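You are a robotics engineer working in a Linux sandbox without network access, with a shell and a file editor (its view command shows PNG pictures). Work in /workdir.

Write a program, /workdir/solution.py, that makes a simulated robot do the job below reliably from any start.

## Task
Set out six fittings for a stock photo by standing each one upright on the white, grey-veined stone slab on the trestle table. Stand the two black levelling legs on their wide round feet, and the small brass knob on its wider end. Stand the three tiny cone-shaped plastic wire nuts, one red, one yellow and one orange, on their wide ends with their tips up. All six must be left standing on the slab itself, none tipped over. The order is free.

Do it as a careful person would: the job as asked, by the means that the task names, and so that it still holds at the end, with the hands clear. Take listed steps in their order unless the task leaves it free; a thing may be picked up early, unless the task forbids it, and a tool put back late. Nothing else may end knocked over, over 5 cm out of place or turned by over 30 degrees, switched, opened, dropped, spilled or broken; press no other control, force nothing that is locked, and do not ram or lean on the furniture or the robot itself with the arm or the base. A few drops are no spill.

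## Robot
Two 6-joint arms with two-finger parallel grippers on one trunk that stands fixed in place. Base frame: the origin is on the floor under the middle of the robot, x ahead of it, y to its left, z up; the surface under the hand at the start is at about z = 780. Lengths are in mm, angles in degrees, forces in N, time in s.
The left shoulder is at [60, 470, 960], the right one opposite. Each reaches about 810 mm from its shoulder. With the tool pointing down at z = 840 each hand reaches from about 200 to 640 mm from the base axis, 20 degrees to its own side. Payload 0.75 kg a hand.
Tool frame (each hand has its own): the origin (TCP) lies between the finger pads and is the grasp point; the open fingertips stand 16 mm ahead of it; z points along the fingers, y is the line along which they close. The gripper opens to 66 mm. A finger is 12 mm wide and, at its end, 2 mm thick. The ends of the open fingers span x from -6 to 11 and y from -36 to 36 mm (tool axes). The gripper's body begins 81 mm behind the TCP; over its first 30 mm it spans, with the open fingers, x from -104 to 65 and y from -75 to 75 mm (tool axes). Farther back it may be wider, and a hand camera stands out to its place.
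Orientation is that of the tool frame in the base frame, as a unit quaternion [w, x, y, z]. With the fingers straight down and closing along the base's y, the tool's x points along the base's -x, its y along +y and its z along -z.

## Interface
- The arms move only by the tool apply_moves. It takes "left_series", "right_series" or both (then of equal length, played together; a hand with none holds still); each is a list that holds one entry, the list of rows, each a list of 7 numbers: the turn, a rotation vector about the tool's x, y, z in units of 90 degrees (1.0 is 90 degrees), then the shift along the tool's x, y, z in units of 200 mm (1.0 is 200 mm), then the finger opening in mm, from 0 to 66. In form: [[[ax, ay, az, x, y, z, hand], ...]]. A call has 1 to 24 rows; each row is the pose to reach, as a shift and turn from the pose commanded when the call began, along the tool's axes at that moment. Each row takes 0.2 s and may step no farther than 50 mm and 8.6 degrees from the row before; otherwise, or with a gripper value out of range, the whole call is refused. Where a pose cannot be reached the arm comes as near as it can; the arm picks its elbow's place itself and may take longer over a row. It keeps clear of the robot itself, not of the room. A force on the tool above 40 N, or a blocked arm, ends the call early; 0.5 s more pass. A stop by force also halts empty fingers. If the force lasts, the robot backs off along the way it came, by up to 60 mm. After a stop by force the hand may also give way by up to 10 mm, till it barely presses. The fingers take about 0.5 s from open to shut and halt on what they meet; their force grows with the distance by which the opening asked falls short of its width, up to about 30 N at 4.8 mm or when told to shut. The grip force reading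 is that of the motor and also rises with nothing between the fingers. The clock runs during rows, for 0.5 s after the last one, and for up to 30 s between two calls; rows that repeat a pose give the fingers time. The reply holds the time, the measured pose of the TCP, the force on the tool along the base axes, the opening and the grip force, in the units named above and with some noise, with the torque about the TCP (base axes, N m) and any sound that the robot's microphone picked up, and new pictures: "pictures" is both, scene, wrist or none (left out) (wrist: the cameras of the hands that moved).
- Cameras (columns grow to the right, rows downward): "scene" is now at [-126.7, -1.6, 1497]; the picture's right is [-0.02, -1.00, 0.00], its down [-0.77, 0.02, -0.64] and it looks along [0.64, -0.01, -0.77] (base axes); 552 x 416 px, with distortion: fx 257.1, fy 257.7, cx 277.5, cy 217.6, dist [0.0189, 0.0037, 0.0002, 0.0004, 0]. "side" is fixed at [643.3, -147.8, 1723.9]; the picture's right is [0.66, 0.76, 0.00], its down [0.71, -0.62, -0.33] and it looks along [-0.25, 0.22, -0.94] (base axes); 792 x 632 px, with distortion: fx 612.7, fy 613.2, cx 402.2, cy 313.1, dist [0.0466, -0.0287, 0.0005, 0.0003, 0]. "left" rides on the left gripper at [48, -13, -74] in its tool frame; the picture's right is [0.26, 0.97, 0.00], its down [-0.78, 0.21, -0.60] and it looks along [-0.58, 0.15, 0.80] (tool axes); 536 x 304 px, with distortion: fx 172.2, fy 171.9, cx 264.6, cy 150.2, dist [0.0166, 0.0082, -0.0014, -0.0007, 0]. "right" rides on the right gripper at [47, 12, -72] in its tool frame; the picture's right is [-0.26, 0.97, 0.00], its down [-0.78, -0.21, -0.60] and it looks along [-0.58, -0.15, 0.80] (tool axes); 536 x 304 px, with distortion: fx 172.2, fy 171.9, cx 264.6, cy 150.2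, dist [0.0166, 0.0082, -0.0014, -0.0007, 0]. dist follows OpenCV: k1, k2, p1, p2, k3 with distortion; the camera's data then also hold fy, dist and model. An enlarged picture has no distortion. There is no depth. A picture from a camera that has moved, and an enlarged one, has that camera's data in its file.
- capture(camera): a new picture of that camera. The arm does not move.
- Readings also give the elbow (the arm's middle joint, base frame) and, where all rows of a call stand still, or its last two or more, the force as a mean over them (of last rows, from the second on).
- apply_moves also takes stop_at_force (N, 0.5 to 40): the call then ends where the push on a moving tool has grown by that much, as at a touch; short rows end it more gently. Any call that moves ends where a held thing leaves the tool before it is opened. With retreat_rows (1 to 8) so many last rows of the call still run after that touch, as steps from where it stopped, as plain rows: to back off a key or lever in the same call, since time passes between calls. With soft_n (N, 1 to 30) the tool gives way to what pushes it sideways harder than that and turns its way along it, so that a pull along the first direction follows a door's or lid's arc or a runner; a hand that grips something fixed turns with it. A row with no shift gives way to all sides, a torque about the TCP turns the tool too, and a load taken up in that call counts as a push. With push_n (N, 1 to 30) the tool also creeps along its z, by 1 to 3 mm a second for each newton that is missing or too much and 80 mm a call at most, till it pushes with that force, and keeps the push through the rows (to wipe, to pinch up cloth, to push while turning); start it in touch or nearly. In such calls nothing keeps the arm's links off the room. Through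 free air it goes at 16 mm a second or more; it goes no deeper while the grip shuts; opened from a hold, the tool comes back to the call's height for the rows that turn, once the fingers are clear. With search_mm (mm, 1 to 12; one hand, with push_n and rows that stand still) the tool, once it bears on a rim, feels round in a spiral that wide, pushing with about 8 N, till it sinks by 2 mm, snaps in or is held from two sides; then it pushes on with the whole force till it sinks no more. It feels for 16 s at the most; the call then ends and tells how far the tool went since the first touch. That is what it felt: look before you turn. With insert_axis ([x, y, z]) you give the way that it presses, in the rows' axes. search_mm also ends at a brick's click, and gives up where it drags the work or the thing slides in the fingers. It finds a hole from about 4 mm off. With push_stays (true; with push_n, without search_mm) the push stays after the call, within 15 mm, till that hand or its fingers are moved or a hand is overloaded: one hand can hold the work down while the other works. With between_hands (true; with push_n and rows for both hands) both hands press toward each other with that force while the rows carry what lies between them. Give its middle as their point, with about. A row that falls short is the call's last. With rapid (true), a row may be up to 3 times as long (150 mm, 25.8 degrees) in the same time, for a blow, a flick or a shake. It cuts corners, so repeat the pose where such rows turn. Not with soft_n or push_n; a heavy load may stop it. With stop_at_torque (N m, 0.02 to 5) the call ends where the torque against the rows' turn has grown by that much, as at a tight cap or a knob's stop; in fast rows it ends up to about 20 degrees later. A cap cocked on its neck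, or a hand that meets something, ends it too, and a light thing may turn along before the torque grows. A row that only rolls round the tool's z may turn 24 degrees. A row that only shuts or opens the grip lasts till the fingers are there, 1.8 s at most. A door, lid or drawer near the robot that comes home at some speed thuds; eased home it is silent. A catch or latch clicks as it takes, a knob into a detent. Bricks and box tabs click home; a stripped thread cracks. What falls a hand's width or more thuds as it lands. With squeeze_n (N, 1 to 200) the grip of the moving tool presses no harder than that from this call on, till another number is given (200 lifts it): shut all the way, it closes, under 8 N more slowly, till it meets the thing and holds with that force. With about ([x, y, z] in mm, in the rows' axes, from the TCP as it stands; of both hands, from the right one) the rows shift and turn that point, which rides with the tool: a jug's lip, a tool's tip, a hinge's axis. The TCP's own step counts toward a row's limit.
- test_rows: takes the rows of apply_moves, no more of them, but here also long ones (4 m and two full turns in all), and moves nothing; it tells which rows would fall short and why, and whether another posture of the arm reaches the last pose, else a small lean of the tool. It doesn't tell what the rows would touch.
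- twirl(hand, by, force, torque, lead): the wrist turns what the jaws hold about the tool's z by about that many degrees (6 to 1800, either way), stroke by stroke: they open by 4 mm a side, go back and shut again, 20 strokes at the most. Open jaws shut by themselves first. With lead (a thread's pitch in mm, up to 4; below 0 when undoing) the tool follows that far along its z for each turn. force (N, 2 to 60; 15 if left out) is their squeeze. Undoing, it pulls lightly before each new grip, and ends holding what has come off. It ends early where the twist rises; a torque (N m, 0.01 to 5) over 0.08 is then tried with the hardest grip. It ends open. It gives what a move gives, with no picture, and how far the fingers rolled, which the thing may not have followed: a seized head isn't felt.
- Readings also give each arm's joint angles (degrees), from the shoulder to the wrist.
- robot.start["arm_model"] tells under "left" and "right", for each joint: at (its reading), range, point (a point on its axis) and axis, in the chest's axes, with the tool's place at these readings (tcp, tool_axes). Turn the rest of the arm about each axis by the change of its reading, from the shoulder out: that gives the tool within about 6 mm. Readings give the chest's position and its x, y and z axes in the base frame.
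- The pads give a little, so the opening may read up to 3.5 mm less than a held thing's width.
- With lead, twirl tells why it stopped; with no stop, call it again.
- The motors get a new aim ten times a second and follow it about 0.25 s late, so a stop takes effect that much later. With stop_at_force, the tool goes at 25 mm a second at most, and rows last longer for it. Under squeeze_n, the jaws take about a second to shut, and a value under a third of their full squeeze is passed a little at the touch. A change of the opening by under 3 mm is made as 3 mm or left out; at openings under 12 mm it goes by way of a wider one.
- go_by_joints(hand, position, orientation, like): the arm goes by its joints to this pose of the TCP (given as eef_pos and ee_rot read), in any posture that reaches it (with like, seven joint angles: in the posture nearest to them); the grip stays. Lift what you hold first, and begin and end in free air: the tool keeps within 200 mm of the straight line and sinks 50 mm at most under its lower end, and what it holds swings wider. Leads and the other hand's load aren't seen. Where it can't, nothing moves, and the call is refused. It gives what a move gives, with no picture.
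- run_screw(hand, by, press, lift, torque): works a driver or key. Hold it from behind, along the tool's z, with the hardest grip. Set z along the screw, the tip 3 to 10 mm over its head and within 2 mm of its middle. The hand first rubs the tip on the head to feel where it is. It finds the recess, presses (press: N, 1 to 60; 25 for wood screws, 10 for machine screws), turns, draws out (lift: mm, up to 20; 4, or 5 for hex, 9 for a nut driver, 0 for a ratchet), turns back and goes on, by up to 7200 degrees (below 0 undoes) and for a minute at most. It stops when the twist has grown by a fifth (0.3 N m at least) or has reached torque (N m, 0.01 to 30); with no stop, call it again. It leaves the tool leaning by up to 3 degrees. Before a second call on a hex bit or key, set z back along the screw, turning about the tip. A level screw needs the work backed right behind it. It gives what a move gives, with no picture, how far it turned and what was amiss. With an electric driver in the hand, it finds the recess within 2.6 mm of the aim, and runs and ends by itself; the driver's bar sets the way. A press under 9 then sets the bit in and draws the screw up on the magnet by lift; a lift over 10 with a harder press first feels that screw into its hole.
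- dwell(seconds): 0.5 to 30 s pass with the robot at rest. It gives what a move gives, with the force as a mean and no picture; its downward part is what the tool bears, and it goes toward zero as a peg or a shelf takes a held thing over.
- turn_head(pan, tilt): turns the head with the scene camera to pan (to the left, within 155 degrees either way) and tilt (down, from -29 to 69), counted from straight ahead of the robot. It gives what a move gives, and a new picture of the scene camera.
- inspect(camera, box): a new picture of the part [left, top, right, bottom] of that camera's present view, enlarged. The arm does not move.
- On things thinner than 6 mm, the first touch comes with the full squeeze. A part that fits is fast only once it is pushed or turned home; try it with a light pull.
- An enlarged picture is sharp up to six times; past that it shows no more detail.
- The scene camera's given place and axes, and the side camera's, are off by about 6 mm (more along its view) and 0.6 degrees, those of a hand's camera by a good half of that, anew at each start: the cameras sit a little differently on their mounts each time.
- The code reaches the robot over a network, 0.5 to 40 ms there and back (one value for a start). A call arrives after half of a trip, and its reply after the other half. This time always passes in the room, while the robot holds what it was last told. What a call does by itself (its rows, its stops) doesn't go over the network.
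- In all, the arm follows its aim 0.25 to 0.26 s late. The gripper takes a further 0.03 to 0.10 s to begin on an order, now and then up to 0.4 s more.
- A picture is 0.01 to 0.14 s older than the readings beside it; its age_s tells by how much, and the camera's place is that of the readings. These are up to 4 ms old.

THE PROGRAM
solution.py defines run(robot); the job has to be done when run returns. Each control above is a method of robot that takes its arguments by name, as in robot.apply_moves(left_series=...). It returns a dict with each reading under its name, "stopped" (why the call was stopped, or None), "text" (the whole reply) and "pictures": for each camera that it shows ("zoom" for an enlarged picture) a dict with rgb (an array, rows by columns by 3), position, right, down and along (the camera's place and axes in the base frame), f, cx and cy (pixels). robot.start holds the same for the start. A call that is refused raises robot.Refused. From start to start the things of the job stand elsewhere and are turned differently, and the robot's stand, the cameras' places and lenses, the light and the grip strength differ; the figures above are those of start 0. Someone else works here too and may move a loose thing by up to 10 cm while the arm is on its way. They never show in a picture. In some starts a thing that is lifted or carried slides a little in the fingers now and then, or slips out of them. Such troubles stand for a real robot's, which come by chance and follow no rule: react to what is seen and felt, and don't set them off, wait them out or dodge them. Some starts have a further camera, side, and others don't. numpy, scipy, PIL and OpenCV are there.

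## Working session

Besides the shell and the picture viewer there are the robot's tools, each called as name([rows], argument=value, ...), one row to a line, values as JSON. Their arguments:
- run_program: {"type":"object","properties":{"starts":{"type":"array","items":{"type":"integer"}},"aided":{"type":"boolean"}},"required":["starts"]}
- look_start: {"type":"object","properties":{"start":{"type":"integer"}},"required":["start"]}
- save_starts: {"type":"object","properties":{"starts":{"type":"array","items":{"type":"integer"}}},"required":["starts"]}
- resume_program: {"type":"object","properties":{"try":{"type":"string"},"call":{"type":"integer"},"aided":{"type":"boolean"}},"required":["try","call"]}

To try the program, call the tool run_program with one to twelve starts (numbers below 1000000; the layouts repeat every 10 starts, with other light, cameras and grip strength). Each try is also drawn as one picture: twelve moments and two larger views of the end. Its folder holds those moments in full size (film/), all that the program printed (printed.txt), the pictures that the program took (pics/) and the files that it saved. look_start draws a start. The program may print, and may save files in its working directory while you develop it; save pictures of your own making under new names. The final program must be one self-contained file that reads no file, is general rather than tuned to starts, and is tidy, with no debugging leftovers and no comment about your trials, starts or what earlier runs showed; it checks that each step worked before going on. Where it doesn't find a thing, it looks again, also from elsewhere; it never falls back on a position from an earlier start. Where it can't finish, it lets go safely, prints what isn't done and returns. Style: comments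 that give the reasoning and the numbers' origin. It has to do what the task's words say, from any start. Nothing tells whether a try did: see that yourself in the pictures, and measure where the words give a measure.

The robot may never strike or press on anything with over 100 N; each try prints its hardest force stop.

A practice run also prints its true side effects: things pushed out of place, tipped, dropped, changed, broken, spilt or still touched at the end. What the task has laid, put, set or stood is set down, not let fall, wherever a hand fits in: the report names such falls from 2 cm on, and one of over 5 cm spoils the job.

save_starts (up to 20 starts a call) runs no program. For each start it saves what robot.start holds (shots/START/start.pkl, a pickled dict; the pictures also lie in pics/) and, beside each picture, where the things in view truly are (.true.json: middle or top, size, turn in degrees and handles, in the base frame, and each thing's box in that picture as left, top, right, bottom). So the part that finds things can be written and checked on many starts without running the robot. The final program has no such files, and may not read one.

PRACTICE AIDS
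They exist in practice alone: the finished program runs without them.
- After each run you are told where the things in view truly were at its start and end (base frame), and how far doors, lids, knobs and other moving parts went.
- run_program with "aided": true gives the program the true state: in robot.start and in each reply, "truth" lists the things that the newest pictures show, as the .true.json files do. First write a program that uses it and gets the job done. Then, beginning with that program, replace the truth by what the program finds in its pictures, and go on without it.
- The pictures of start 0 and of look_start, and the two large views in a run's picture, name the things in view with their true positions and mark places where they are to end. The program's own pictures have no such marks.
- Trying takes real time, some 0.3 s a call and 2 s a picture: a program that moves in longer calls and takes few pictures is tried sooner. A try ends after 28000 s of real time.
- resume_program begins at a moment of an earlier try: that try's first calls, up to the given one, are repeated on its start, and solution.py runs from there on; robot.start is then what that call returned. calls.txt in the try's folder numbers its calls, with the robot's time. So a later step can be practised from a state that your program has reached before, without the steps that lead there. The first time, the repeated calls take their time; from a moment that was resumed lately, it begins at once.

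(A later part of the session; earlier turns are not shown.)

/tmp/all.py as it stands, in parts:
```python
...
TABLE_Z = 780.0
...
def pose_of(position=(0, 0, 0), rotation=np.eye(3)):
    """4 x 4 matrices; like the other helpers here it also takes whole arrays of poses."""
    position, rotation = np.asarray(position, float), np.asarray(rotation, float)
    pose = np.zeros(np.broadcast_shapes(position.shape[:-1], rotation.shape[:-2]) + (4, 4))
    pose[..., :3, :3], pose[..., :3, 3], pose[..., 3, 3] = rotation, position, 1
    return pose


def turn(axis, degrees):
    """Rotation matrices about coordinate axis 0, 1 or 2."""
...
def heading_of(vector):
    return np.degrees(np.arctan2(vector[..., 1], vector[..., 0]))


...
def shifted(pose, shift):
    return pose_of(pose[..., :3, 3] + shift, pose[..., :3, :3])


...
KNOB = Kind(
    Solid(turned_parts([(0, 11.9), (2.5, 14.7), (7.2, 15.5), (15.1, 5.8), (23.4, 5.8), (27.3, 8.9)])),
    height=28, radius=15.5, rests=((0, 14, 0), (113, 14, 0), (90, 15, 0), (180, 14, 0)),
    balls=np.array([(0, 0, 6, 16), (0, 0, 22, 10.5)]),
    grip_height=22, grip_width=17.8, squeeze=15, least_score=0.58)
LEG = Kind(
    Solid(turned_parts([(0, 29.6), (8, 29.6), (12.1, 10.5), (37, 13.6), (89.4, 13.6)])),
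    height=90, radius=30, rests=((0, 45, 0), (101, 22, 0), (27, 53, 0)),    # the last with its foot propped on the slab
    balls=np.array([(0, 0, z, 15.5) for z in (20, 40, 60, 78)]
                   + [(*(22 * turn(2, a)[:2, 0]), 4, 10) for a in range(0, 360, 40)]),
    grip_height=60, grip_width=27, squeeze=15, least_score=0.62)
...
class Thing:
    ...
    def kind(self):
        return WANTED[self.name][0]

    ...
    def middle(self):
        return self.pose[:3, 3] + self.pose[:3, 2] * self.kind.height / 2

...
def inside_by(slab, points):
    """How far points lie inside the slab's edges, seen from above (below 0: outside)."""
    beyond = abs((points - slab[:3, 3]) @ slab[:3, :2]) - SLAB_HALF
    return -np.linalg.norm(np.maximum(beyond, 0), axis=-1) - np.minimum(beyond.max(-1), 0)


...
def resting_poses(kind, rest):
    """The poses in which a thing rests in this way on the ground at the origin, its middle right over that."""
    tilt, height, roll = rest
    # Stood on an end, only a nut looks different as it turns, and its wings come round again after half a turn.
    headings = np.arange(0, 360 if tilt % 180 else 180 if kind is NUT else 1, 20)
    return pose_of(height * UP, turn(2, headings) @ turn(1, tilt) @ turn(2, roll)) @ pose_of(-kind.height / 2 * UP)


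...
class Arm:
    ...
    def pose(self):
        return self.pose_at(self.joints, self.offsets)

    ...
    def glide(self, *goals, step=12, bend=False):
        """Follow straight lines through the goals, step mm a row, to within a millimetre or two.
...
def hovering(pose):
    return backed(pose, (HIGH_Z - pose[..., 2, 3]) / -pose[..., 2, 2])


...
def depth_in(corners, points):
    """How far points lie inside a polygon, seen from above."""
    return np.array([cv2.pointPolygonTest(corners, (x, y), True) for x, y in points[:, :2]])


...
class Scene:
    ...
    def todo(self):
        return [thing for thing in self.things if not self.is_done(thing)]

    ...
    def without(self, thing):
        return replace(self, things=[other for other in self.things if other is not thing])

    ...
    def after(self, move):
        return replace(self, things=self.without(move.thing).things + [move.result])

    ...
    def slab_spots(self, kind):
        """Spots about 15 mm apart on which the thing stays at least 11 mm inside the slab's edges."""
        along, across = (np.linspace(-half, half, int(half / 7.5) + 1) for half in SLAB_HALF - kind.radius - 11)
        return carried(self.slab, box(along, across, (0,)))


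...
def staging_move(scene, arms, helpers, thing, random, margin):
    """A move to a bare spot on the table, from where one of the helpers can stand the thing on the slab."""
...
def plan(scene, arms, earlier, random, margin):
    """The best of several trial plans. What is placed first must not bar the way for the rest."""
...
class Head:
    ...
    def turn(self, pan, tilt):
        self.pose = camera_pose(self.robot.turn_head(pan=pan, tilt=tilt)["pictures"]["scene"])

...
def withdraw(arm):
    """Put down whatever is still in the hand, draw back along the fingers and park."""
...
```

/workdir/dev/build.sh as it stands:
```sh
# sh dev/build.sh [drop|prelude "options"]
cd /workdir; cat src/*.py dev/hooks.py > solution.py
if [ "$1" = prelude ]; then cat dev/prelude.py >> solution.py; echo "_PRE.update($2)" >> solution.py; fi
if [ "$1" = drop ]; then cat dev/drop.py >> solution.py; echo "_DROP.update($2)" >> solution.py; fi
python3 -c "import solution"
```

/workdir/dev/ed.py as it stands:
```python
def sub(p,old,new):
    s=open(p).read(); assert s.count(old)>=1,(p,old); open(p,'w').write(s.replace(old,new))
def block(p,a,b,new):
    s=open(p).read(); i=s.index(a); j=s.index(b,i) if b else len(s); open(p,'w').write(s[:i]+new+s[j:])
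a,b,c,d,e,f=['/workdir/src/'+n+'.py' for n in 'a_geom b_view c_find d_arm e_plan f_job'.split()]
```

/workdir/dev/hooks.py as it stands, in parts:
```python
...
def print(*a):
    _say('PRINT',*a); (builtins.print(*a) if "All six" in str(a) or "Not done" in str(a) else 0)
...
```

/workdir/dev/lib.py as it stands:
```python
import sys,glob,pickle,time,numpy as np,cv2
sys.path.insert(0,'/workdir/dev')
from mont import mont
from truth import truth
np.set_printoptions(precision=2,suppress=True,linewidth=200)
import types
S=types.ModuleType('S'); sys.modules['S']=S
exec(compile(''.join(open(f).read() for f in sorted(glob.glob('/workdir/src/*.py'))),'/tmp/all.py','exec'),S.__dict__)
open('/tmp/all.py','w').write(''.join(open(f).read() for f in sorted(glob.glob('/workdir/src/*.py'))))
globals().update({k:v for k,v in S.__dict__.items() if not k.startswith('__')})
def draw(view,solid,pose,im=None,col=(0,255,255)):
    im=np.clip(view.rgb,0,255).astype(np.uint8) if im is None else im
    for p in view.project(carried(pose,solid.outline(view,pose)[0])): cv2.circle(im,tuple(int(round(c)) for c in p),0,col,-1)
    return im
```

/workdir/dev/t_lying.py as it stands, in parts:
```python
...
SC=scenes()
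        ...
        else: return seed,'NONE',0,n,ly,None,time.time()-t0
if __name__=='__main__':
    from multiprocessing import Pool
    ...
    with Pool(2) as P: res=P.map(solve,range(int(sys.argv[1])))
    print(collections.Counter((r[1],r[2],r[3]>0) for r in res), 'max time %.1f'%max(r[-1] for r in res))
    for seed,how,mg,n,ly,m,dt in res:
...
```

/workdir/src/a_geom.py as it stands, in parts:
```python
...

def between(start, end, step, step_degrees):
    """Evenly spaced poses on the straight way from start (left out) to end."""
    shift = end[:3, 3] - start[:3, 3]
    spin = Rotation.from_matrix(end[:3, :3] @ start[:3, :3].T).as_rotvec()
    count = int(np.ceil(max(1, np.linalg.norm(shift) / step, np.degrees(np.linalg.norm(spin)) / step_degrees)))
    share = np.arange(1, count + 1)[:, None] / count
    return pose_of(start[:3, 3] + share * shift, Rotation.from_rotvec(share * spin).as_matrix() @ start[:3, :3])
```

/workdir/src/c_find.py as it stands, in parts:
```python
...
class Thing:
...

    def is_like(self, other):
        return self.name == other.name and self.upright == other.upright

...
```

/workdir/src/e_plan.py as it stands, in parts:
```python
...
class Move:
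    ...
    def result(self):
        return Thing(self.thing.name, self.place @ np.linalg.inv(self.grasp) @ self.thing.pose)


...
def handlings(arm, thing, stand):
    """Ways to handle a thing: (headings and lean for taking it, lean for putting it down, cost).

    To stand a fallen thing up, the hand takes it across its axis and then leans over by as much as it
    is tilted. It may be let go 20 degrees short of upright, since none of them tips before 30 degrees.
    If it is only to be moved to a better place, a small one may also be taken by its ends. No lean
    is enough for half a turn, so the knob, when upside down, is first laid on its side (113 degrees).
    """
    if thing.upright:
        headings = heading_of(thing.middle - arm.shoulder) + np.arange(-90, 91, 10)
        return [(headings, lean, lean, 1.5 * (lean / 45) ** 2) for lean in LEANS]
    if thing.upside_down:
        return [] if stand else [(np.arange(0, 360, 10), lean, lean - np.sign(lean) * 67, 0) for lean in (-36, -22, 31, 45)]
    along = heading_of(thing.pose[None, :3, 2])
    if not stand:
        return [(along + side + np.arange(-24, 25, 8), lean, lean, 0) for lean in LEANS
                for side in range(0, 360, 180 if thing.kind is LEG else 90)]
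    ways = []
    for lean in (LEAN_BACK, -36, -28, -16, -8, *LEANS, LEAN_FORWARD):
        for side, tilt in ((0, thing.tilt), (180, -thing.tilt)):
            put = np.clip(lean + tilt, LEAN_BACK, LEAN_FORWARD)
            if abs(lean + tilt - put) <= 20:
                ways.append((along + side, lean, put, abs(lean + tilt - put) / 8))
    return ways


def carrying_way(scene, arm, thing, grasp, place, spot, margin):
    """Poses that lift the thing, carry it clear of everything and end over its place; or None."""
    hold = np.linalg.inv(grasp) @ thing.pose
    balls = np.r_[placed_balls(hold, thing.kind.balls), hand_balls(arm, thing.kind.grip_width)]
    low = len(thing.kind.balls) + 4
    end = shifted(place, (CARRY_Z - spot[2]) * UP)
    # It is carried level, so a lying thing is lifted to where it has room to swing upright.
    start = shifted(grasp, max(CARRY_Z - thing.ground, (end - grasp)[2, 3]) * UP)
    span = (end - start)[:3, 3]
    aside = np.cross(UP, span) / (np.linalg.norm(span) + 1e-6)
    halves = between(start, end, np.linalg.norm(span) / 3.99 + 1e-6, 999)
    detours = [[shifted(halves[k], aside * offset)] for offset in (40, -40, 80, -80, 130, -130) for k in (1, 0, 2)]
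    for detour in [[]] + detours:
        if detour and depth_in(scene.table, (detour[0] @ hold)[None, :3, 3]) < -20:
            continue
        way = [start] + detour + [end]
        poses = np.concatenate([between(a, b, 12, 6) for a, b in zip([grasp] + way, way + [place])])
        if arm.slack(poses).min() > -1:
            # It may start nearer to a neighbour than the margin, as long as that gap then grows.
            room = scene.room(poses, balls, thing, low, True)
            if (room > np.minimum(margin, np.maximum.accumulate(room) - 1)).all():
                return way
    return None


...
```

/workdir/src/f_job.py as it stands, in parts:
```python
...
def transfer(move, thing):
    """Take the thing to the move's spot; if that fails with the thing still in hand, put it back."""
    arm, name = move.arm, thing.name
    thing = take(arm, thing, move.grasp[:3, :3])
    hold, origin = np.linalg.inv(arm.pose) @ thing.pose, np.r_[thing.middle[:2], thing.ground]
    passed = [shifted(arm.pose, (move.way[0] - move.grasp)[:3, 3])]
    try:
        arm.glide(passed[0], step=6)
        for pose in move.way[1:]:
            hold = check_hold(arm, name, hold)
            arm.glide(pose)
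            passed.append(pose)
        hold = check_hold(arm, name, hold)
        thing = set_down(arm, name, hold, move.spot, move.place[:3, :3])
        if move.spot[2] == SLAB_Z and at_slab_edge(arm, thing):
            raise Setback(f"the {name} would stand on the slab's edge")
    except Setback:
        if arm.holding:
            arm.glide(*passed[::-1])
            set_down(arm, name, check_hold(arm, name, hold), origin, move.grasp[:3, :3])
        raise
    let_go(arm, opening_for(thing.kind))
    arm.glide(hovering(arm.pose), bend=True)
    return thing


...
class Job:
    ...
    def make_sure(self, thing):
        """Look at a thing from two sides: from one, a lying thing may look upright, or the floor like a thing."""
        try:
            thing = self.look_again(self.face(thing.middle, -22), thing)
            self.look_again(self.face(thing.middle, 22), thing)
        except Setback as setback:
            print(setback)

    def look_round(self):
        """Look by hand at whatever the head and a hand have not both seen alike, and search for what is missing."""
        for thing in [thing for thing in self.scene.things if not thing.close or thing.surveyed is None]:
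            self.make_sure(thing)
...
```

```bash
cd /workdir/dev && cat > t_cases.py <<'E'
"""python3 t_cases.py MODE N : whole-job planning after one thing is disturbed"""
from t_lying import *
import collections
mode=sys.argv[1]
def make(seed):
    rng=np.random.default_rng(seed); row=SC[seed%10]
    while True:
        sc=row[rng.integers(len(row))]; todo=sc.todo()
        if mode=='prop': todo=[t for t in todo if t.kind is LEG]
        if mode=='inv': todo=[t for t in todo if t.kind is KNOB]
        if not todo: continue
        t=todo[rng.integers(len(todo))]
        if mode=='moved':
            a=rng.uniform(0,360); p=t.middle+turn(2,a)[:,0]*rng.uniform(40,100)
            if inside_by(sc.slab,p)>-t.kind.radius-5 or depth_in(sc.table,p[None])[0]<-45: continue
            if len(sc.clutter) and np.linalg.norm(sc.clutter[:,:2]-p[:2],axis=1).min()<t.kind.radius+15: continue
            new=Thing(t.name,pose_of(np.r_[p[:2],TABLE_Z],t.pose[:3,:3]))
        else:
            goal=rng.choice(sc.slab_spots(t.kind)); P=t.middle+np.linspace(0,1,200)[:,None]*(goal-t.middle)
            p=P[np.argmin(abs(inside_by(sc.slab,P)+(rng.uniform(10,25) if mode=='prop' else rng.uniform(20,45))))]
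            out=-np.array([inside_by(sc.slab,p+d)-inside_by(sc.slab,p) for d in np.eye(3)])
            if mode=='prop':
                tilt=rng.uniform(20,32); new=Thing(t.name,pose_of(np.r_[p[:2],TABLE_Z+29.6*np.sin(np.radians(tilt))],turn(2,heading_of(out))@turn(1,tilt)))
            else: new=Thing(t.name,shifted(resting_poses(KNOB,KNOB.rests[3])[0],np.r_[p[:2],TABLE_Z]))
        if any(np.linalg.norm((o.middle-new.middle)[:2])<o.kind.radius+t.kind.radius+(3 if mode=='moved' else 20) for o in sc.things if o is not t): continue
        return replace(sc,things=sc.without(t).things+[new]),new,rng
def whole(seed):
    sc,new,rng=make(seed); t0=time.time(); staged=0; worst=12; moves=[]
    for _ in range(10):
        if not sc.todo(): return seed,'ok',staged,worst,new,time.time()-t0
        for margin in (12,8,4):
            moves=plan(sc,arms,moves,rng,margin)
            if moves:
                for m in moves: sc=sc.after(m)
                break
            m=next((m for m in (staging_move(sc,arms,arms,t,rng,margin) for t in sc.todo()) if m),None)
            if m: sc=sc.after(m); staged+=1; break
        else: break
        worst=min(worst,margin)
    return seed,'NONE '+str([(t.name[:3],t.middle[:2].round().tolist(),round(t.tilt)) for t in sc.todo()]),staged,worst,new,time.time()-t0
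if __name__=='__main__':
    from multiprocessing import Pool
    with Pool(2) as P: res=P.map(whole,range(int(sys.argv[2])),1)
    print(mode,collections.Counter((r[1][:4],r[2],r[3]) for r in res),'max time %.1f'%max(r[-1] for r in res))
    for seed,how,st,w,new,dt in res:
        if how!='ok': print(seed,how,'disturbed',new.name[:3],new.middle.round(),'edge %d'%inside_by(SC[seed%10][0].slab,new.middle))
E
export OMP_NUM_THREADS=1; time python3 t_cases.py inv 20; time python3 t_cases.py prop 30; time python3 t_cases.py moved 60
```

```text
prop Counter({('ok', 0, 12): 28, ('ok', 1, 8): 1, ('NONE', 0, 12): 1}) max time 46.3
28 NONE [('lev', [537.0, 42.0], 20)] disturbed lev [537.  42. 832.] edge -37
moved Counter({('ok', 0, 12): 60}) max time 2.9multiprocessing.pool.RemoteTraceback: 
"""
Traceback (most recent call last):
  File "/workdir/dev/t_cases.py", line 32, in whole
    moves=plan(sc,arms,moves,rng,margin)
  File "/tmp/all.py", line 1153, in plan
    plans.append(trial_plan(scene, arms, wishes, margin))
                 ~~~~~~~~~~^^^^^^^^^^^^^^^^^^^^^^^^^^^^^
  File "/tmp/all.py", line 1130, in trial_plan
    move = best_move(scene, arms, thing, spots, margin, pull * np.linalg.norm(spots - aim, axis=1))
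  File "/tmp/all.py", line 1096, in best_move
    way = carrying_way(scene, arm, thing, grasp, place, spot, margin)
  File "/tmp/all.py", line 1054, in carrying_way
    detours = [[shifted(halves[k], aside * offset)] for offset in (40, -40, 80, -80, 130, -130) for k in (1, 0, 2)]
                        ~~~~~~^^^
IndexError: index 1 is out of bounds for axis 0 with size 1
"""

The above exception was the direct cause of the following exception:

Traceback (most recent call last):
  File "/workdir/dev/t_cases.py", line 43, in <module>
    with Pool(2) as P: res=P.map(whole,range(int(sys.argv[2])),1)
                           ~~~~~^^^^^^^^^^^^^^^^^^^^^^^^^^^^^^^^^
IndexError: index 1 is out of bounds for axis 0 with size 1

real	0m51.057s
user	1m30.191s
sys	0m0.138s

real	1m33.613s
user	2m28.971s
sys	0m0.150s

real	0m27.080s
user	0m53.282s
sys	0m0.106s
```

```bash
cd /workdir && PYTHONPATH=dev python3 - <<'E'
from ed import *
block(a,"def between(",None,'''def blend(start, end, shares):
    """The poses at these shares of the straight way from start to end."""
    spin, shares = Rotation.from_matrix(end[:3, :3] @ start[:3, :3].T).as_rotvec(), np.asarray(shares)[:, None]
    return pose_of(start[:3, 3] + shares * (end - start)[:3, 3], Rotation.from_rotvec(shares * spin).as_matrix() @ start[:3, :3])


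def between(start, end, step, step_degrees):
    """Evenly spaced poses on the straight way from start (left out) to end."""
    angle = np.degrees(Rotation.from_matrix(end[:3, :3] @ start[:3, :3].T).magnitude())
    count = int(np.ceil(max(1, np.linalg.norm((end - start)[:3, 3]) / step, angle / step_degrees)))
    return blend(start, end, np.arange(1, count + 1) / count)
''')
sub(e,"""    halves = between(start, end, np.linalg.norm(span) / 3.99 + 1e-6, 999)
    detours = [[shifted(halves[k], aside * offset)] for offset in (40, -40, 80, -80, 130, -130) for k in (1, 0, 2)]
""","""    stations = blend(start, end, [0.5, 0.25, 0.75])
    detours = [[shifted(station, aside * offset)] for offset in (40, -40, 80, -80, 130, -130) for station in stations]
""")
sub(f,"""        except Setback as setback:
            print(setback)
    for arm in job.arms:
        try:
            withdraw(arm)
""","""        except Exception as setback:    # whatever it was, the next round begins by letting go and surveying
            print(setback)
    for arm in job.arms:
        try:
            withdraw(arm)
""")
E
cd dev; export OMP_NUM_THREADS=1; time python3 t_cases.py inv 20; time python3 t_lying.py 100
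```

```text
inv Counter({('ok', 1, 12): 10, ('NONE', 1, 12): 6, ('ok', 1, 8): 3, ('ok', 1, 4): 1}) max time 10.4
2 NONE [('bra', [573.0, -7.0], 19)] disturbed bra [ 522. -133.  794.] edge -34
3 NONE [('bra', [665.0, -33.0], 19)] disturbed bra [ 580. -133.  794.] edge -39
9 NONE [('bra', [599.0, 1.0], 19)] disturbed bra [447. -45. 794.] edge -27
13 NONE [('bra', [665.0, -33.0], 19)] disturbed bra [ 593. -121.  794.] edge -27
15 NONE [('bra', [650.0, 70.0], 19)] disturbed bra [568. -25. 794.] edge -21
19 NONE [('bra', [599.0, 1.0], 19)] disturbed bra [435. -58. 794.] edge -43
Counter({('staged', 12, False): 55, ('direct', 12, False): 37, ('NONE', 0, True): 4, ('staged', 12, True): 1, ('staged', 4, True): 1, ('NONE', 0, False): 1, ('staged', 8, True): 1}) max time 6.6
20 NONE 0 3 red wire nut [630.   8. 806.] 80 edge 89 None
38 NONE 0 2 red wire nut [608. -21. 805.] 160 edge 39 None
44 NONE 0 1 orange wire nut [734. 190. 806.] 0 edge 22 None
56 NONE 0 2 brass knob [659. -17. 814.] 160 edge 76 None
89 NONE 0 0 brass knob [587. 102. 814.] -40 edge 88 None
real	0m42.268s
user	1m14.675s
sys	0m0.115s

real	0m20.108s
user	0m38.648s
sys	0m0.069s
```

```bash
cd /workdir && PYTHONPATH=dev python3 - <<'E'
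from ed import *
sub(c,"""    def is_like(self, other):""","""    def settled(self):
        \"\"\"As it comes to rest when let go on level ground: none of the fittings tips over before 30 degrees.\"\"\"
        if self.tilt > 30:
            return self
        return replace(self, pose=pose_of(np.r_[self.pose[:2, 3], self.bottom], turn(2, heading_of(self.pose[:3, 0]))))

    def is_like(self, other):""")
sub(e,"self.place @ np.linalg.inv(self.grasp) @ self.thing.pose)","self.place @ np.linalg.inv(self.grasp) @ self.thing.pose).settled()")
sub(e,"It may be let go 20 degrees short of upright, since none of them tips before 30 degrees.","It may be let go 20 degrees short of upright, from where it rights itself.")
sub(f,"""    arm.glide(hovering(arm.pose), bend=True)
    return thing
""","""    arm.glide(hovering(arm.pose), bend=True)
    return thing.settled()
""")
E
cd dev; export OMP_NUM_THREADS=1; python3 t_cases.py inv 20; cd ..; sh dev/build.sh drop "edge=0.3"
```

```text
inv Counter({('ok', 1, 12): 16, ('ok', 1, 8): 3, ('ok', 1, 4): 1}) max time 7.3
```

run_program(starts=[110,112,118], aided=true)

```text
start 110: the program ran to its end; ended at 683 s after 600 calls; force stops 0; side effects: leg tipped; picture: runs/020_start110/film.png
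truly, at the start (base frame, mm): levelling leg middle [432.0, 266.0, 825.0], turned 84.0 degrees; quartz sample slab middle [613.0, 82.0, 790.0], turned -83.0 degrees; levelling leg middle [638.0, 380.0, 825.0], turned -98.0 degrees; brass cabinet knob middle [525.0, -192.0, 794.0], turned -102.0 degrees; red wire nut middle [463.0, 133.0, 792.0], turned 146.0 degrees; yellow wire nut middle [435.0, 20.0, 792.0], turned -162.0 degrees; orange wire nut middle [427.0, -58.0, 792.0], turned 23.0 degrees; safety nose middle [519.0, 536.0, 810.0], slid to -0.0 (shut 0.0, open 6.0); magazine slide middle [390.0, 569.0, 816.0], slid to 0.0 (shut 0.0, open 125.0); strip of brads middle [419.0, 570.0, 810.0], turned 90.0 degrees; nailer magazine middle [409.0, 569.0, 795.0], slid to -0.0 (shut 0.0, open 0.0); magazine catch middle [324.0, 581.0, 816.0], turned to -0.0 degrees (shut 0.0, open 90.0); spare strip of brads middle [745.0, 400.0, 782.0], turned -180.0 degrees; nailer trigger middle [466.0, 660.0, 809.0], slid to -0.0 (shut 0.0, open 6.0); brad nailer middle [439.0, 638.0, 808.0], turned -90.0 degrees
truly, at the end (base frame, mm): levelling leg middle [599.0, 338.0, 801.0], turned -8.0 degrees; quartz sample slab middle [613.0, 82.0, 790.0], turned -83.0 degrees; levelling leg middle [598.0, 122.0, 845.0], turned -52.0 degrees; brass cabinet knob middle [632.0, -24.0, 814.0], turned 14.0 degrees; red wire nut middle [629.0, 218.0, 812.0], turned -160.0 degrees; yellow wire nut middle [556.0, 20.0, 812.0], turned -67.0 degrees; orange wire nut middle [570.0, -69.0, 812.0], turned 37.0 degrees; magazine slide middle [390.0, 569.0, 816.0], slid to 0.0 (shut 0.0, open 125.0); strip of brads middle [419.0, 570.0, 810.0], turned 90.0 degrees; magazine catch middle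 [324.0, 581.0, 816.0], turned to -0.0 degrees (shut 0.0, open 90.0); air hose coupler middle [348.0, 700.0, 854.0], turned -90.0 degrees; air coupler lock sleeve middle [348.0, 700.0, 853.0], turned to 0.0 degrees (shut 0.0, open 60.0); safety nose middle [519.0, 536.0, 810.0], slid to -0.0 (shut 0.0, open 6.0); nailer magazine middle [409.0, 569.0, 795.0], slid to -0.0 (shut 0.0, open 0.0); nailer trigger middle [466.0, 660.0, 809.0], slid to -0.0 (shut 0.0, open 6.0); brad nailer middle [439.0, 638.0, 808.0], turned -90.0 degrees
truly, parts that move: safety nose slides from 0 (shut) to 6 (open) mm: -0 at the start, -0 to -0 on the way, -0 at the end; magazine slide slides from 0 (shut) to 125 (open) mm: 0 at the start, 0 to 0 on the way, 0 at the end; nailer magazine slides from 0 (shut) to 0 (open) mm: -0 at the start, -0 to -0 on the way, -0 at the end; magazine catch turns from 0 (shut) to 90 (open) degrees: -0 at the start, -0 to -0 on the way, -0 at the end; nailer trigger slides from 0 (shut) to 6 (open) mm: -0 at the start, -0 to -0 on the way, -0 at the end; air coupler lock sleeve turns from 0 (shut) to 60 (open) degrees: 0 at the start, 0 to 0 on the way, 0 at the end; orbit sander battery latch turns from 0 (shut) to 22 (open) degrees: 0 at the start, 0 to 0 on the way, 0 at the end; orbit sander switch turns from -25 (shut) to 25 (open) degrees: -25 at the start, -25 to -25 on the way, -25 at the end
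Not done: levelling leg not standing on the slab

start 112: the program ran to its end; ended at 709 s after 555 calls; force stops 1, the hardest at 40 N; side effects: none; picture: runs/020_start112/film.png
truly, at the start (base frame, mm): levelling leg middle [359.0, 257.0, 825.0], turned 26.0 degrees; quartz sample slab middle [640.0, 60.0, 790.0], turned 90.0 degrees; levelling leg middle [422.0, 356.0, 825.0], turned -153.0 degrees; brass cabinet knob middle [457.0, -225.0, 794.0], turned -100.0 degrees; red wire nut middle [513.0, 195.0, 792.0], turned 48.0 degrees; yellow wire nut middle [555.0, -193.0, 792.0], turned 138.0 degrees; orange wire nut middle [335.0, -53.0, 792.0], turned -56.0 degrees; safety nose middle [519.0, 586.0, 810.0], slid to -0.0 (shut 0.0, open 6.0); spare strip of brads middle [700.0, 360.0, 782.0], turned -180.0 degrees; magazine slide middle [390.0, 619.0, 816.0], slid to 0.0 (shut 0.0, open 125.0); strip of brads middle [419.0, 620.0, 810.0], turned 90.0 degrees; nailer magazine middle [410.0, 619.0, 795.0], slid to -0.0 (shut 0.0, open 0.0); magazine catch middle [324.0, 631.0, 816.0], turned to -0.0 degrees (shut 0.0, open 90.0); nailer trigger middle [466.0, 710.0, 809.0], slid to -0.0 (shut 0.0, open 6.0)
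truly, at the end (base frame, mm): levelling leg middle [618.0, 135.0, 845.0], turned 15.0 degrees; quartz sample slab middle [643.0, 58.0, 790.0], turned 89.0 degrees; levelling leg middle [596.0, 42.0, 845.0], turned 8.0 degrees; brass cabinet knob middle [600.0, -65.0, 814.0], turned -76.0 degrees; red wire nut middle [580.0, 200.0, 812.0], turned 107.0 degrees; yellow wire nut middle [669.0, -92.0, 812.0], turned -39.0 degrees; orange wire nut middle [655.0, 189.0, 812.0], turned 43.0 degrees; magazine slide middle [390.0, 619.0, 816.0], slid to 0.0 (shut 0.0, open 125.0); strip of brads middle [419.0, 620.0, 810.0], turned 90.0 degrees; safety nose middle [519.0, 586.0, 810.0], slid to -0.0 (shut 0.0, open 6.0); magazine catch middle [324.0, 631.0, 816.0], turned to -0.0 degrees (shut 0.0, open 90.0); nailer magazine middle [410.0, 619.0, 795.0], slid to -0.0 (shut 0.0, open 0.0); air hose coupler middle [348.0, 750.0, 854.0], turned -90.0 degrees; air coupler lock sleeve middle [348.0, 750.0, 853.0], turned to 0.0 degrees (shut 0.0, open 60.0); nailer trigger middle [466.0, 710.0, 809.0], slid to -0.0 (shut 0.0, open 6.0); brad nailer middle [439.0, 688.0, 808.0], turned -90.0 degrees
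truly, parts that move: safety nose slides from 0 (shut) to 6 (open) mm: -0 at the start, -0 to -0 on the way, -0 at the end; magazine slide slides from 0 (shut) to 125 (open) mm: 0 at the start, 0 to 0 on the way, 0 at the end; nailer magazine slides from 0 (shut) to 0 (open) mm: -0 at the start, -0 to -0 on the way, -0 at the end; magazine catch turns from 0 (shut) to 90 (open) degrees: -0 at the start, -0 to -0 on the way, -0 at the end; nailer trigger slides from 0 (shut) to 6 (open) mm: -0 at the start, -0 to -0 on the way, -0 at the end; air coupler lock sleeve turns from 0 (shut) to 60 (open) degrees: 0 at the start, 0 to 0 on the way, 0 at the end; orbit sander battery latch turns from 0 (shut) to 22 (open) degrees: 0 at the start, 0 to 0 on the way, 0 at the end; orbit sander switch turns from -25 (shut) to 25 (open) degrees: -25 at the start, -25 to -25 on the way, -25 at the end
All six fittings stand on the slab.

start 118: the program ran to its end; ended at 591 s after 495 calls; force stops 0; side effects: none; picture: runs/020_start118/film.png
truly, at the start (base frame, mm): levelling leg middle [366.0, 64.0, 825.0], turned 76.0 degrees; quartz sample slab middle [661.0, -86.0, 790.0], turned 84.0 degrees; levelling leg middle [476.0, 187.0, 825.0], turned -98.0 degrees; brass cabinet knob middle [536.0, -375.0, 794.0], turned -108.0 degrees; red wire nut middle [469.0, -261.0, 792.0], turned 137.0 degrees; yellow wire nut middle [490.0, -359.0, 792.0], turned 148.0 degrees; orange wire nut middle [345.0, -185.0, 792.0], turned 163.0 degrees
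truly, at the end (base frame, mm): levelling leg middle [649.0, -106.0, 845.0], turned 152.0 degrees; quartz sample slab middle [661.0, -86.0, 790.0], turned 84.0 degrees; levelling leg middle [621.0, 19.0, 845.0], turned -12.0 degrees; brass cabinet knob middle [692.0, -200.0, 814.0], turned 132.0 degrees; red wire nut middle [604.0, -171.0, 812.0], turned -15.0 degrees; yellow wire nut middle [595.0, -217.0, 812.0], turned 103.0 degrees; orange wire nut middle [602.0, -45.0, 812.0], turned 109.0 degrees; air hose coupler middle [348.0, 550.0, 854.0], turned -90.0 degrees; air coupler lock sleeve middle [348.0, 550.0, 853.0], turned to 0.0 degrees (shut 0.0, open 60.0); nailer trigger middle [466.0, 510.0, 809.0], slid to -0.0 (shut 0.0, open 6.0); brad nailer middle [439.0, 488.0, 808.0], turned -90.0 degrees; magazine slide middle [390.0, 419.0, 816.0], slid to 0.0 (shut 0.0, open 125.0); strip of brads middle [419.0, 420.0, 810.0], turned 90.0 degrees; magazine catch middle [324.0, 431.0, 816.0], turned to -0.0 degrees (shut 0.0, open 90.0); nailer magazine middle [410.0, 419.0, 795.0], slid to -0.0 (shut 0.0, open 0.0); safety nose middle [519.0, 386.0, 810.0], slid to -0.0 (shut 0.0, open 6.0)
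truly, parts that move: air coupler lock sleeve turns from 0 (shut) to 60 (open) degrees: 0 at the start, 0 to 0 on the way, 0 at the end; nailer trigger slides from 0 (shut) to 6 (open) mm: -0 at the start, -0 to -0 on the way, -0 at the end; magazine slide slides from 0 (shut) to 125 (open) mm: 0 at the start, 0 to 0 on the way, 0 at the end; magazine catch turns from 0 (shut) to 90 (open) degrees: -0 at the start, -0 to -0 on the way, -0 at the end; nailer magazine slides from 0 (shut) to 0 (open) mm: -0 at the start, -0 to -0 on the way, -0 at the end; safety nose slides from 0 (shut) to 6 (open) mm: -0 at the start, -0 to -0 on the way, -0 at the end; orbit sander battery latch turns from 0 (shut) to 22 (open) degrees: 0 at the start, 0 to 0 on the way, 0 at the end; orbit sander switch turns from -25 (shut) to 25 (open) degrees: -25 at the start, -25 to -25 on the way, -25 at the end
All six fittings stand on the slab.
```

```bash
cd /workdir && for s in 110 112 118; do echo == $s; grep -E "DROP|PRINT|MOVE|STOPPED|SOUND|LOOKED|ALIGN" runs/020_start$s/log.txt | sed 's/ q \[.*//' | cut -c1-150 | tail -n +3; done; grep -E "SURVEY" runs/020_start110/log.txt | tail -3
```

```text
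== 110
[40|29s] MOVE levelling leg left lean 24/24 from [429.0, 260.0] to [622.0, 184.0, 800.0]
[51|49s] DROP levelling leg  [532.0, 240.0, 826.0] tilt 27.1
[52|51s] PRINT dropped
[68|67s] MOVE yellow wire nut left lean 24/24 from [431.0, 13.0] to [557.0, 121.0, 800.0]
[80|89s] DROP yellow wire nut  [506.0, 70.0, 828.0] tilt 38.9
[81|91s] PRINT dropped
[94|106s] MOVE brass knob right lean 31/31 from [521.0, -200.0] to [583.0, -53.0, 800.0]
[108|126s] DROP brass knob edge [554.0, -119.0, 816.0] tilt 0.2
[109|127s] PRINT dropped
[122|142s] MOVE levelling leg left lean 24/24 from [635.0, 373.0] to [596.0, 119.0, 800.0]
[133|163s] DROP levelling leg  [606.0, 109.0, 830.0] tilt 32.1
[134|165s] PRINT dropped
[148|177s] ALIGN left [0.2, 0.1, 0.1, 0.6, 0.4, -0.3, 1.4, -2.8, -0.3] mount [2.7, -0.6, 3.1] 1.0
[160|189s] MOVE brass knob right lean 42/48 from [558.0, -131.0] to [630.0, -32.0, 800.0]
[201|240s] MOVE orange wire nut right lean 24/24 from [424.0, -66.0] to [564.0, -75.0, 800.0]
[215|260s] DROP orange wire nut edge [528.0, -72.0, 818.0] tilt 0.5
[216|261s] PRINT dropped
[232|278s] MOVE red wire nut left lean 8/8 from [459.0, 126.0] to [548.0, 196.0, 800.0]
[244|294s] STOPPED stopped in row 6 (left hand): the held thing left the tool; the commanded pose is now the measured one
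[245|295s] PRINT stopped in row 6 (left hand): the held thing left the tool; the commanded pose is now the measured one
[258|307s] MOVE orange wire nut right lean 24/24 from [528.0, -73.0] to [564.0, -75.0, 800.0]
[301|351s] MOVE red wire nut left lean 24/24 from [459.0, 123.0] to [548.0, 196.0, 800.0]
[309|364s] STOPPED stopped in row 5 (left hand): the held thing left the tool; the commanded pose is now the measured one
[310|364s] PRINT stopped in row 5 (left hand): the held thing left the tool; the commanded pose is now the measured one
[323|378s] MOVE red wire nut left lean 8/8 from [459.0, 114.0] to [548.0, 196.0, 800.0]
[333|393s] DROP red wire nut edge [498.0, 146.0, 817.0] tilt 0.5
[334|394s] PRINT dropped
[348|406s] ALIGN left [0.2, 0.1, 0.1, 0.5, 0.6, -0.1, 0.4, -1.8, -0.2] mount [2.7, -0.6, 3.1] 1.0
[360|415s] MOVE yellow wire nut right lean 52/42 from [439.0, 106.0] to [553.0, 14.0, 800.0]
[410|473s] MOVE red wire nut left lean 24/24 from [482.0, 131.0] to [445.0, 120.0, 780.0]
[450|517s] MOVE red wire nut left lean 8/8 from [444.0, 122.0] to [430.0, 105.0, 780.0]
[489|562s] MOVE red wire nut left lean 45/42 from [428.0, 106.0] to [626.0, 205.0, 800.0]
[541|623s] LOOKED ROUND ['bra', 'ora', 'yel', 'red', 'lev', 'lev']
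[547|633s] MOVE levelling leg left lean 38/38 from [505.0, 339.0] to [595.0, 330.0, 780.0]
[592|678s] LOOKED ROUND ['bra', 'ora', 'yel', 'red', 'lev', 'lev']
[600|678s] LOOKED ROUND ['bra', 'ora', 'yel', 'red', 'lev', 'lev']
[600|678s] PRINT Not done: levelling leg not standing on the slab
== 112
[40|24s] MOVE levelling leg left lean 31/31 from [428.0, 350.0] to [653.0, 160.0, 800.0]
[55|46s] DROP levelling leg  [410.0, 358.0, 830.0] tilt 29.8
[56|48s] PRINT dropped
[69|59s] MOVE levelling leg left lean 24/24 from [365.0, 251.0] to [603.0, 113.0, 800.0]
[81|77s] DROP levelling leg edge [548.0, 126.0, 819.0] tilt 0.3
[82|78s] PRINT dropped
[95|111s] MOVE levelling leg left lean 38/38 from [388.0, 377.0] to [602.0, 36.0, 800.0]
[144|179s] MOVE yellow wire nut right lean 24/24 from [556.0, -199.0] to [581.0, -91.0, 800.0]
[154|196s] DROP yellow wire nut edge [574.0, -132.0, 818.0] tilt 0.5
[155|197s] PRINT dropped
[168|225s] MOVE orange wire nut left lean 31/31 from [341.0, -58.0] to [676.0, 194.0, 800.0]
[182|253s] DROP orange wire nut  [660.0, 188.0, 829.0] tilt 34.4
[183|254s] PRINT dropped
[196|275s] MOVE brass knob right lean 31/31 from [459.0, -231.0] to [587.0, -71.0, 800.0]
[207|296s] DROP brass knob  [580.0, -97.0, 825.0] tilt 29.3
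[208|297s] PRINT dropped
[224|319s] MOVE red wire nut left lean 24/24 from [518.0, 188.0] to [583.0, 195.0, 800.0]
[238|336s] DROP red wire nut edge [539.0, 191.0, 818.0] tilt 0.4
[239|338s] PRINT dropped
[252|354s] MOVE brass knob right lean 31/31 from [657.0, -178.0] to [603.0, -71.0, 800.0]
[293|407s] MOVE yellow wire nut right lean 24/24 from [563.0, -152.0] to [430.0, -105.0, 780.0]
[340|465s] MOVE yellow wire nut right lean 36/52 from [429.0, -106.0] to [675.0, -92.0, 800.0]
[386|543s] MOVE red wire nut left lean 28/52 from [524.0, 179.0] to [430.0, 255.0, 780.0]
[391|551s] STOPPED stopped in row 5 (left hand): the force on the tool passed its limit at 40 N (the readings are from after the stop); the commanded 
[392|551s] PRINT stopped in row 5 (left hand): the force on the tool passed its limit at 40 N (the readings are from after the stop); the commanded po
[406|564s] ALIGN left [0.1, 0.2, 0.1, -1.9, -0.3, -2.3, 5.5, -5.2, -0.5] mount [1.9, 0.2, -4.3] 0.97
[418|573s] MOVE levelling leg left lean 31/31 from [551.0, 128.0] to [623.0, 127.0, 800.0]
[468|617s] MOVE red wire nut left lean 16/16 from [524.0, 178.0] to [385.0, 210.0, 780.0]
[507|658s] MOVE red wire nut left lean 45/42 from [382.0, 212.0] to [588.0, 194.0, 800.0]
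[555|709s] LOOKED ROUND ['lev', 'bra', 'yel', 'lev', 'red', 'ora']
[555|709s] PRINT All six fittings stand on the slab.
== 118
[40|31s] MOVE levelling leg left lean 45/45 from [472.0, 189.0] to [624.0, 39.0, 800.0]
[55|55s] DROP levelling leg  [565.0, 66.0, 833.0] tilt 32.5
[56|56s] PRINT dropped
[72|74s] MOVE yellow wire nut right lean 16/16 from [481.0, -360.0] to [595.0, -181.0, 800.0]
[84|91s] STOPPED stopped in row 5 (right hand): the held thing left the tool; the commanded pose is now the measured one
[85|92s] PRINT stopped in row 5 (right hand): the held thing left the tool; the commanded pose is now the measured one
[98|107s] MOVE levelling leg right lean 31/31 from [358.0, 63.0] to [609.0, -100.0, 800.0]
[115|135s] DROP levelling leg  [620.0, -106.0, 834.0] tilt 37.1
[116|137s] PRINT dropped
[129|150s] MOVE brass knob right lean 31/31 from [526.0, -376.0] to [677.0, -231.0, 800.0]
[140|171s] DROP brass knob  [562.0, -339.0, 824.0] tilt 30.7
[141|172s] PRINT dropped
[155|186s] ALIGN right [0.3, 0.0, 0.1, 0.0, 1.0, -1.8, -1.6, -0.6, -0.1] mount [1.5, 3.2, 1.6] 1.0
[167|198s] MOVE levelling leg left lean 42/52 from [474.0, 44.0] to [621.0, 8.0, 800.0]
[210|252s] MOVE yellow wire nut right lean 16/16 from [481.0, -358.0] to [608.0, -198.0, 800.0]
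[229|281s] DROP yellow wire nut  [588.0, -225.0, 823.0] tilt 29.7
[230|282s] PRINT dropped
[243|296s] MOVE brass knob right lean 38/38 from [578.0, -321.0] to [681.0, -200.0, 800.0]
[290|347s] MOVE red wire nut right lean 16/16 from [458.0, -260.0] to [581.0, -164.0, 800.0]
[301|368s] DROP red wire nut  [516.0, -222.0, 824.0] tilt 31.9
[302|369s] PRINT dropped
[315|383s] MOVE orange wire nut right lean 16/16 from [334.0, -185.0] to [581.0, -164.0, 800.0]
[329|404s] DROP orange wire nut edge [542.0, -166.0, 817.0] tilt 0.7
[330|405s] PRINT dropped
[346|420s] MOVE red wire nut right lean 28/52 from [450.0, -279.0] to [596.0, -166.0, 800.0]
[397|476s] MOVE orange wire nut right lean 24/24 from [507.0, -169.0] to [385.0, -150.0, 780.0]
[444|530s] MOVE orange wire nut right lean 45/42 from [387.0, -153.0] to [595.0, -44.0, 800.0]
[495|591s] LOOKED ROUND ['lev', 'bra', 'red', 'ora', 'lev', 'yel']
[495|591s] PRINT All six fittings stand on the slab.
[531|606s] SURVEY slab [609.0, 74.0] ora*(564,-76)0.92 lev*(595,114)0.92 red*(624,209)0.84 bra*(628,-31)0.84 yel*(551,12)0.81 lev-LYING101(503,334)0.78
[592|678s] SURVEY slab [609.0, 74.0] ora*(564,-76)0.92 lev*(595,114)0.92 red*(624,209)0.84 bra*(628,-31)0.83 yel*(551,12)0.81 lev-LYING100(593,330)0.86
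[600|678s] SURVEY slab [609.0, 74.0] ora*(564,-76)0.92 lev*(594,114)0.92 red*(624,209)0.84 bra*(628,-31)0.83 yel*(551,12)0.81 lev-LYING100(593,330)0.86
```

```bash
cd /workdir && p(){ awk -F'[][|]' -v a=$2 -v b=$3 '$2>=a && $2<=b' runs/020_start$1/log.txt | cut -c1-220; echo; }; p 110 229 245; p 110 298 310; p 118 69 85; p 112 383 404; p 110 531 592
```

```text
[229|275s]   again red raw [2.7, 0.5, -1.0] [0.7, 0.2, 0.4] 0.97 tilt 0.2 head -148 TRUE [463.0, 133.0, 792.0] yaw 146.0 tilt 0 z [780.0, 804.0]
[231|278s]   fingers 38 -> 39.0 0.2
[232|278s]   again red raw [0.1, 0.2, 0.3] [-0.2, 0.2, 0.3] 0.97 tilt 0.2 head -101 TRUE [463.0, 133.0, 792.0] yaw 146.0 tilt 0 z [780.0, 804.0]
[232|278s] MOVE red wire nut left lean 8/8 from [459.0, 126.0] to [548.0, 196.0, 800.0] q [37.0, 44.0, 72.0, 8.0, 62.0, -87.0] [29.0, 45.0, 67.0, -0.0, 59.0, -0.0] way 2
[234|281s]   follow [0.3, -0.0, -0.1] 0.98 miss [-0.1, -0.7, 50.7] z 780.7 wing -3
[236|284s]   follow [-0.1, -0.1, -0.2] 0.97 miss [-1.2, -1.2, 16.5] z 780.3 wing -3
[238|285s]   follow [0.1, -0.2, -0.6] 0.95 miss [-1.1, -0.3, 1.6] z 779.6 wing -3
[240|287s]   follow [-0.2, 0.2, 0.4] 0.97 miss [1.1, -1.5, 15.2] z 780.1 wing -3
[242|289s]   follow [0.2, -0.2, -0.2] 0.96 miss [-0.2, -1.4, -1.4] z 779.9 wing -4
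[243|292s]   fingers 0 -> 15.6 7.3
[244|294s] STOPPED stopped in row 6 (left hand): the held thing left the tool; the commanded pose is now the measured one
[245|295s] PRINT stopped in row 6 (left hand): the held thing left the tool; the commanded pose is now the measured one

[298|346s]   again red raw [-1.6, -0.0, 1.1] [-1.3, -0.1, 1.2] 0.96 tilt 0.5 head 32 TRUE [465.0, 131.0, 792.0] yaw 151.0 tilt 0 z [780.0, 804.0]
[300|351s]   fingers 38 -> 38.1 0.0
[301|351s]   again red raw [1.7, 1.3, -0.7] [1.7, 1.2, -0.4] 0.97 tilt 0.3 head -58 TRUE [465.0, 131.0, 792.0] yaw 151.0 tilt 0 z [780.0, 804.0]
[301|351s] MOVE red wire nut left lean 24/24 from [459.0, 123.0] to [548.0, 196.0, 800.0] q [31.0, 45.0, 73.0, 27.0, 63.0, -102.0] [29.0, 36.0, 88.0, -0.0, 32.0, -1.0] way 2
[303|354s]   follow [-0.0, -0.6, -0.5] 0.97 miss [-2.1, -1.4, 52.0] z 780.2 wing 1
[305|357s]   follow [-0.3, -0.8, -1.0] 0.90 miss [-2.1, -1.5, 17.1] z 779.1 wing 1
[307|358s]   follow [-0.1, -0.1, -0.2] 0.86 miss [0.2, -0.2, 0.4] z 778.9 wing 1
[308|362s]   fingers 0 -> 15.9 6.3
[309|364s] STOPPED stopped in row 5 (left hand): the held thing left the tool; the commanded pose is now the measured one
[310|364s] PRINT stopped in row 5 (left hand): the held thing left the tool; the commanded pose is now the measured one

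[69|71s]   again yel raw [3.0, 1.5, 3.1] [0.3, 0.7, 1.5] 0.98 tilt 0.5 head -33 TRUE [490.0, -359.0, 792.0] yaw 148.0 tilt 0 z [780.0, 804.0]
[71|74s]   fingers 38 -> 37.9 0.1
[72|74s]   again yel raw [-0.3, -0.2, 0.7] [-0.5, -0.2, 0.3] 0.97 tilt 0.4 head -10 TRUE [490.0, -359.0, 792.0] yaw 148.0 tilt 0 z [780.0, 804.0]
[72|74s] MOVE yellow wire nut right lean 16/16 from [481.0, -360.0] to [595.0, -181.0, 800.0] q [20.0, 26.0, 109.0, -20.0, 34.0, 63.0] [29.0, 51.0, 57.0, -1.0, 55.0, 2.0] way 2
[74|77s]   follow [0.7, 0.3, 0.8] 0.98 miss [-0.4, -0.2, 51.1] z 780.7 wing 82
[76|80s]   follow [0.3, 0.1, 0.0] 0.97 miss [-0.6, 0.3, 17.1] z 780.1 wing 82
[78|82s]   follow [0.3, -0.4, -0.2] 0.96 miss [1.5, -0.4, 0.4] z 779.9 wing 82
[80|84s]   follow [-0.8, 0.2, 0.1] 0.97 miss [-0.9, -0.0, 14.0] z 779.4 wing 82
[82|85s]   follow [0.5, 0.1, -0.0] 0.93 miss [-1.3, 1.0, 0.7] z 779.4 wing 82
[83|89s]   fingers 0 -> 10.8 9.3
[84|91s] STOPPED stopped in row 5 (right hand): the held thing left the tool; the commanded pose is now the measured one
[85|92s] PRINT stopped in row 5 (right hand): the held thing left the tool; the commanded pose is now the measured one

[383|539s]   again red raw [-0.3, 0.4, 0.2] [-0.3, 0.4, 0.2] 0.99 tilt 99.0 head 131 TRUE [520.0, 187.0, 785.0] yaw -139.0 tilt 99 z [776.0, 793.0]
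[385|543s]   fingers 38 -> 39.9 0.1
[386|543s]   again red raw [1.3, 0.3, -1.2] [1.3, 0.2, -1.2] 0.99 tilt 99.1 head 130 TRUE [520.0, 187.0, 785.0] yaw -139.0 tilt 99 z [776.0, 793.0]
[386|543s] MOVE red wire nut left lean 28/52 from [524.0, 179.0] to [430.0, 255.0, 780.0] q [27.0, 34.0, 97.0, 27.0, 23.0, 140.0] [50.0, 28.0, 127.0, -89.0, 45.0, 148.0] way 2
[388|547s]   follow [-0.0, -0.3, 2.0] 1.00 miss [0.8, 1.2, 48.9] z 788.1 wing 0
[390|549s]   follow [0.1, -0.1, -1.3] 0.99 miss [-0.2, 1.6, 17.4] z 786.7 wing 0
[391|551s] STOPPED stopped in row 5 (left hand): the force on the tool passed its limit at 40 N (the readings are from after the stop); the commanded pose is now the measured one
[392|551s] PRINT stopped in row 5 (left hand): the force on the tool passed its limit at 40 N (the readings are from after the stop); the commanded pose is now the measured one
[402|558s] SURVEY slab [647.0, 50.0] lev*(601,34)0.94 lev(550,127)0.92 ora*(659,180)0.90 red-LYING98(524,178)0.93 bra*(603,-72)0.84 yel*(672,-99)0.84
[404|564s]   fingers 66 -> 65.8 0.1

[531|606s] SURVEY slab [609.0, 74.0] ora*(564,-76)0.92 lev*(595,114)0.92 red*(624,209)0.84 bra*(628,-31)0.84 yel*(551,12)0.81 lev-LYING101(503,334)0.78
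[533|613s]   fingers 66 -> 65.7 0.0
[534|613s]   again lev raw [-1.3, 0.1, 0.7] [-1.1, 0.2, 0.8] 0.97 tilt 0.2 head 51 TRUE [598.0, 122.0, 845.0] yaw -52.0 tilt 0 z [800.0, 890.0]
[536|615s]   again lev raw [-0.1, 1.1, 0.9] [-0.1, 0.8, 0.8] 0.96 tilt 0.2 head 121 TRUE [598.0, 122.0, 845.0] yaw -52.0 tilt 0 z [800.0, 890.0]
[538|618s]   again lev raw [2.0, 5.0, -0.7] [1.4, 3.7, -0.3] 0.87 tilt 100.9 head 114 TRUE [510.0, 343.0, 801.0] yaw 20.0 tilt 100 z [755.0, 848.0]
[540|621s]   again lev raw [-0.9, -0.5, 0.6] [-1.0, -0.8, 0.4] 0.79 tilt 100.6 head 115 TRUE [510.0, 343.0, 801.0] yaw 20.0 tilt 100 z [755.0, 848.0]
[541|623s] LOOKED ROUND ['bra', 'ora', 'yel', 'red', 'lev', 'lev']
[543|629s]   fingers 51 -> 50.7 0.1
[544|629s]   again lev raw [2.1, 2.5, -0.5] [1.5, 1.9, 0.1] 0.90 tilt 101.2 head 115 TRUE [510.0, 343.0, 801.0] yaw 20.0 tilt 100 z [755.0, 848.0]
[546|633s]   fingers 51 -> 50.7 0.1
[547|633s]   again lev raw [1.1, -5.4, -2.3] [0.6, -5.5, -2.2] 0.94 tilt 100.6 head 114 TRUE [510.0, 343.0, 801.0] yaw 20.0 tilt 100 z [755.0, 848.0]
[547|633s] MOVE levelling leg left lean 38/38 from [505.0, 339.0] to [595.0, 330.0, 780.0] q [-2.0, 32.0, 103.0, 50.0, 51.0, -118.0] [-1.0, 51.0, 65.0, 40.0, 71.0, -110.0] way 2
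[549|637s]   follow [0.4, 0.7, 0.5] 0.87 miss [-1.7, -1.9, 50.1] z 808.8 wing -74
[551|639s]   follow [-0.1, 0.3, 0.5] 0.90 miss [-1.9, -1.9, 15.1] z 809.2 wing -74
[553|641s]   follow [0.2, 0.2, -0.0] 0.89 miss [-1.6, -0.5, -1.8] z 809.0 wing -74
[555|643s]   follow [-0.2, 0.3, 0.3] 0.89 miss [1.2, -2.1, 17.5] z 809.4 wing -74
[557|644s]   follow [0.1, 0.0, 0.1] 0.88 miss [-2.4, 1.2, 0.2] z 809.4 wing -74
[559|646s]   follow [0.2, 0.1, 0.2] 0.88 miss [1.6, -1.3, 16.1] z 809.6 wing -74
[561|648s]   follow [-0.2, 0.4, -0.3] 0.90 miss [1.8, 0.6, -0.7] z 809.2 wing -74
[562|651s]   fingers 0 -> 24.0 15.0
[564|653s]   hold w 24.0 0.82 grip [2.3, 1.8, -1.5] tilt 99.7 low 816.5 F [-0.7, -0.1, -1.9] TRUE [507.0, 343.0, 839.0] yaw 5.0 tilt 100 z [791.0, 886.0]
[566|656s]   hold w 24.0 0.84 grip [2.6, 1.1, -1.3] tilt 98.4 low 814.2 F [3.7, -0.2, -0.7] TRUE [598.0, 339.0, 838.0] yaw -7.0 tilt 100 z [791.0, 886.0]
[577|666s]   touch True z 812.4
[578|666s]   hold w 23.7 0.84 grip [2.6, 1.4, -1.7] tilt 99.0 low 778.7 F [-11.1, -1.3, -1.1] TRUE [598.0, 339.0, 802.0] yaw -8.0 tilt 101 z [754.0, 850.0]
[579|668s]   fingers 29 -> 28.5 0.1
[580|669s]   fingers 51 -> 50.7 0.1
[583|675s]   again lev raw [-0.1, 4.1, 1.1] [-0.1, 4.1, 1.1] 0.89 tilt 101.3 head 85 TRUE [599.0, 338.0, 801.0] yaw -8.0 tilt 100 z [755.0, 848.0]
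[592|678s] SURVEY slab [609.0, 74.0] ora*(564,-76)0.92 lev*(595,114)0.92 red*(624,209)0.84 bra*(628,-31)0.83 yel*(551,12)0.81 lev-LYING100(593,330)0.86
[592|678s] LOOKED ROUND ['bra', 'ora', 'yel', 'red', 'lev', 'lev']
```

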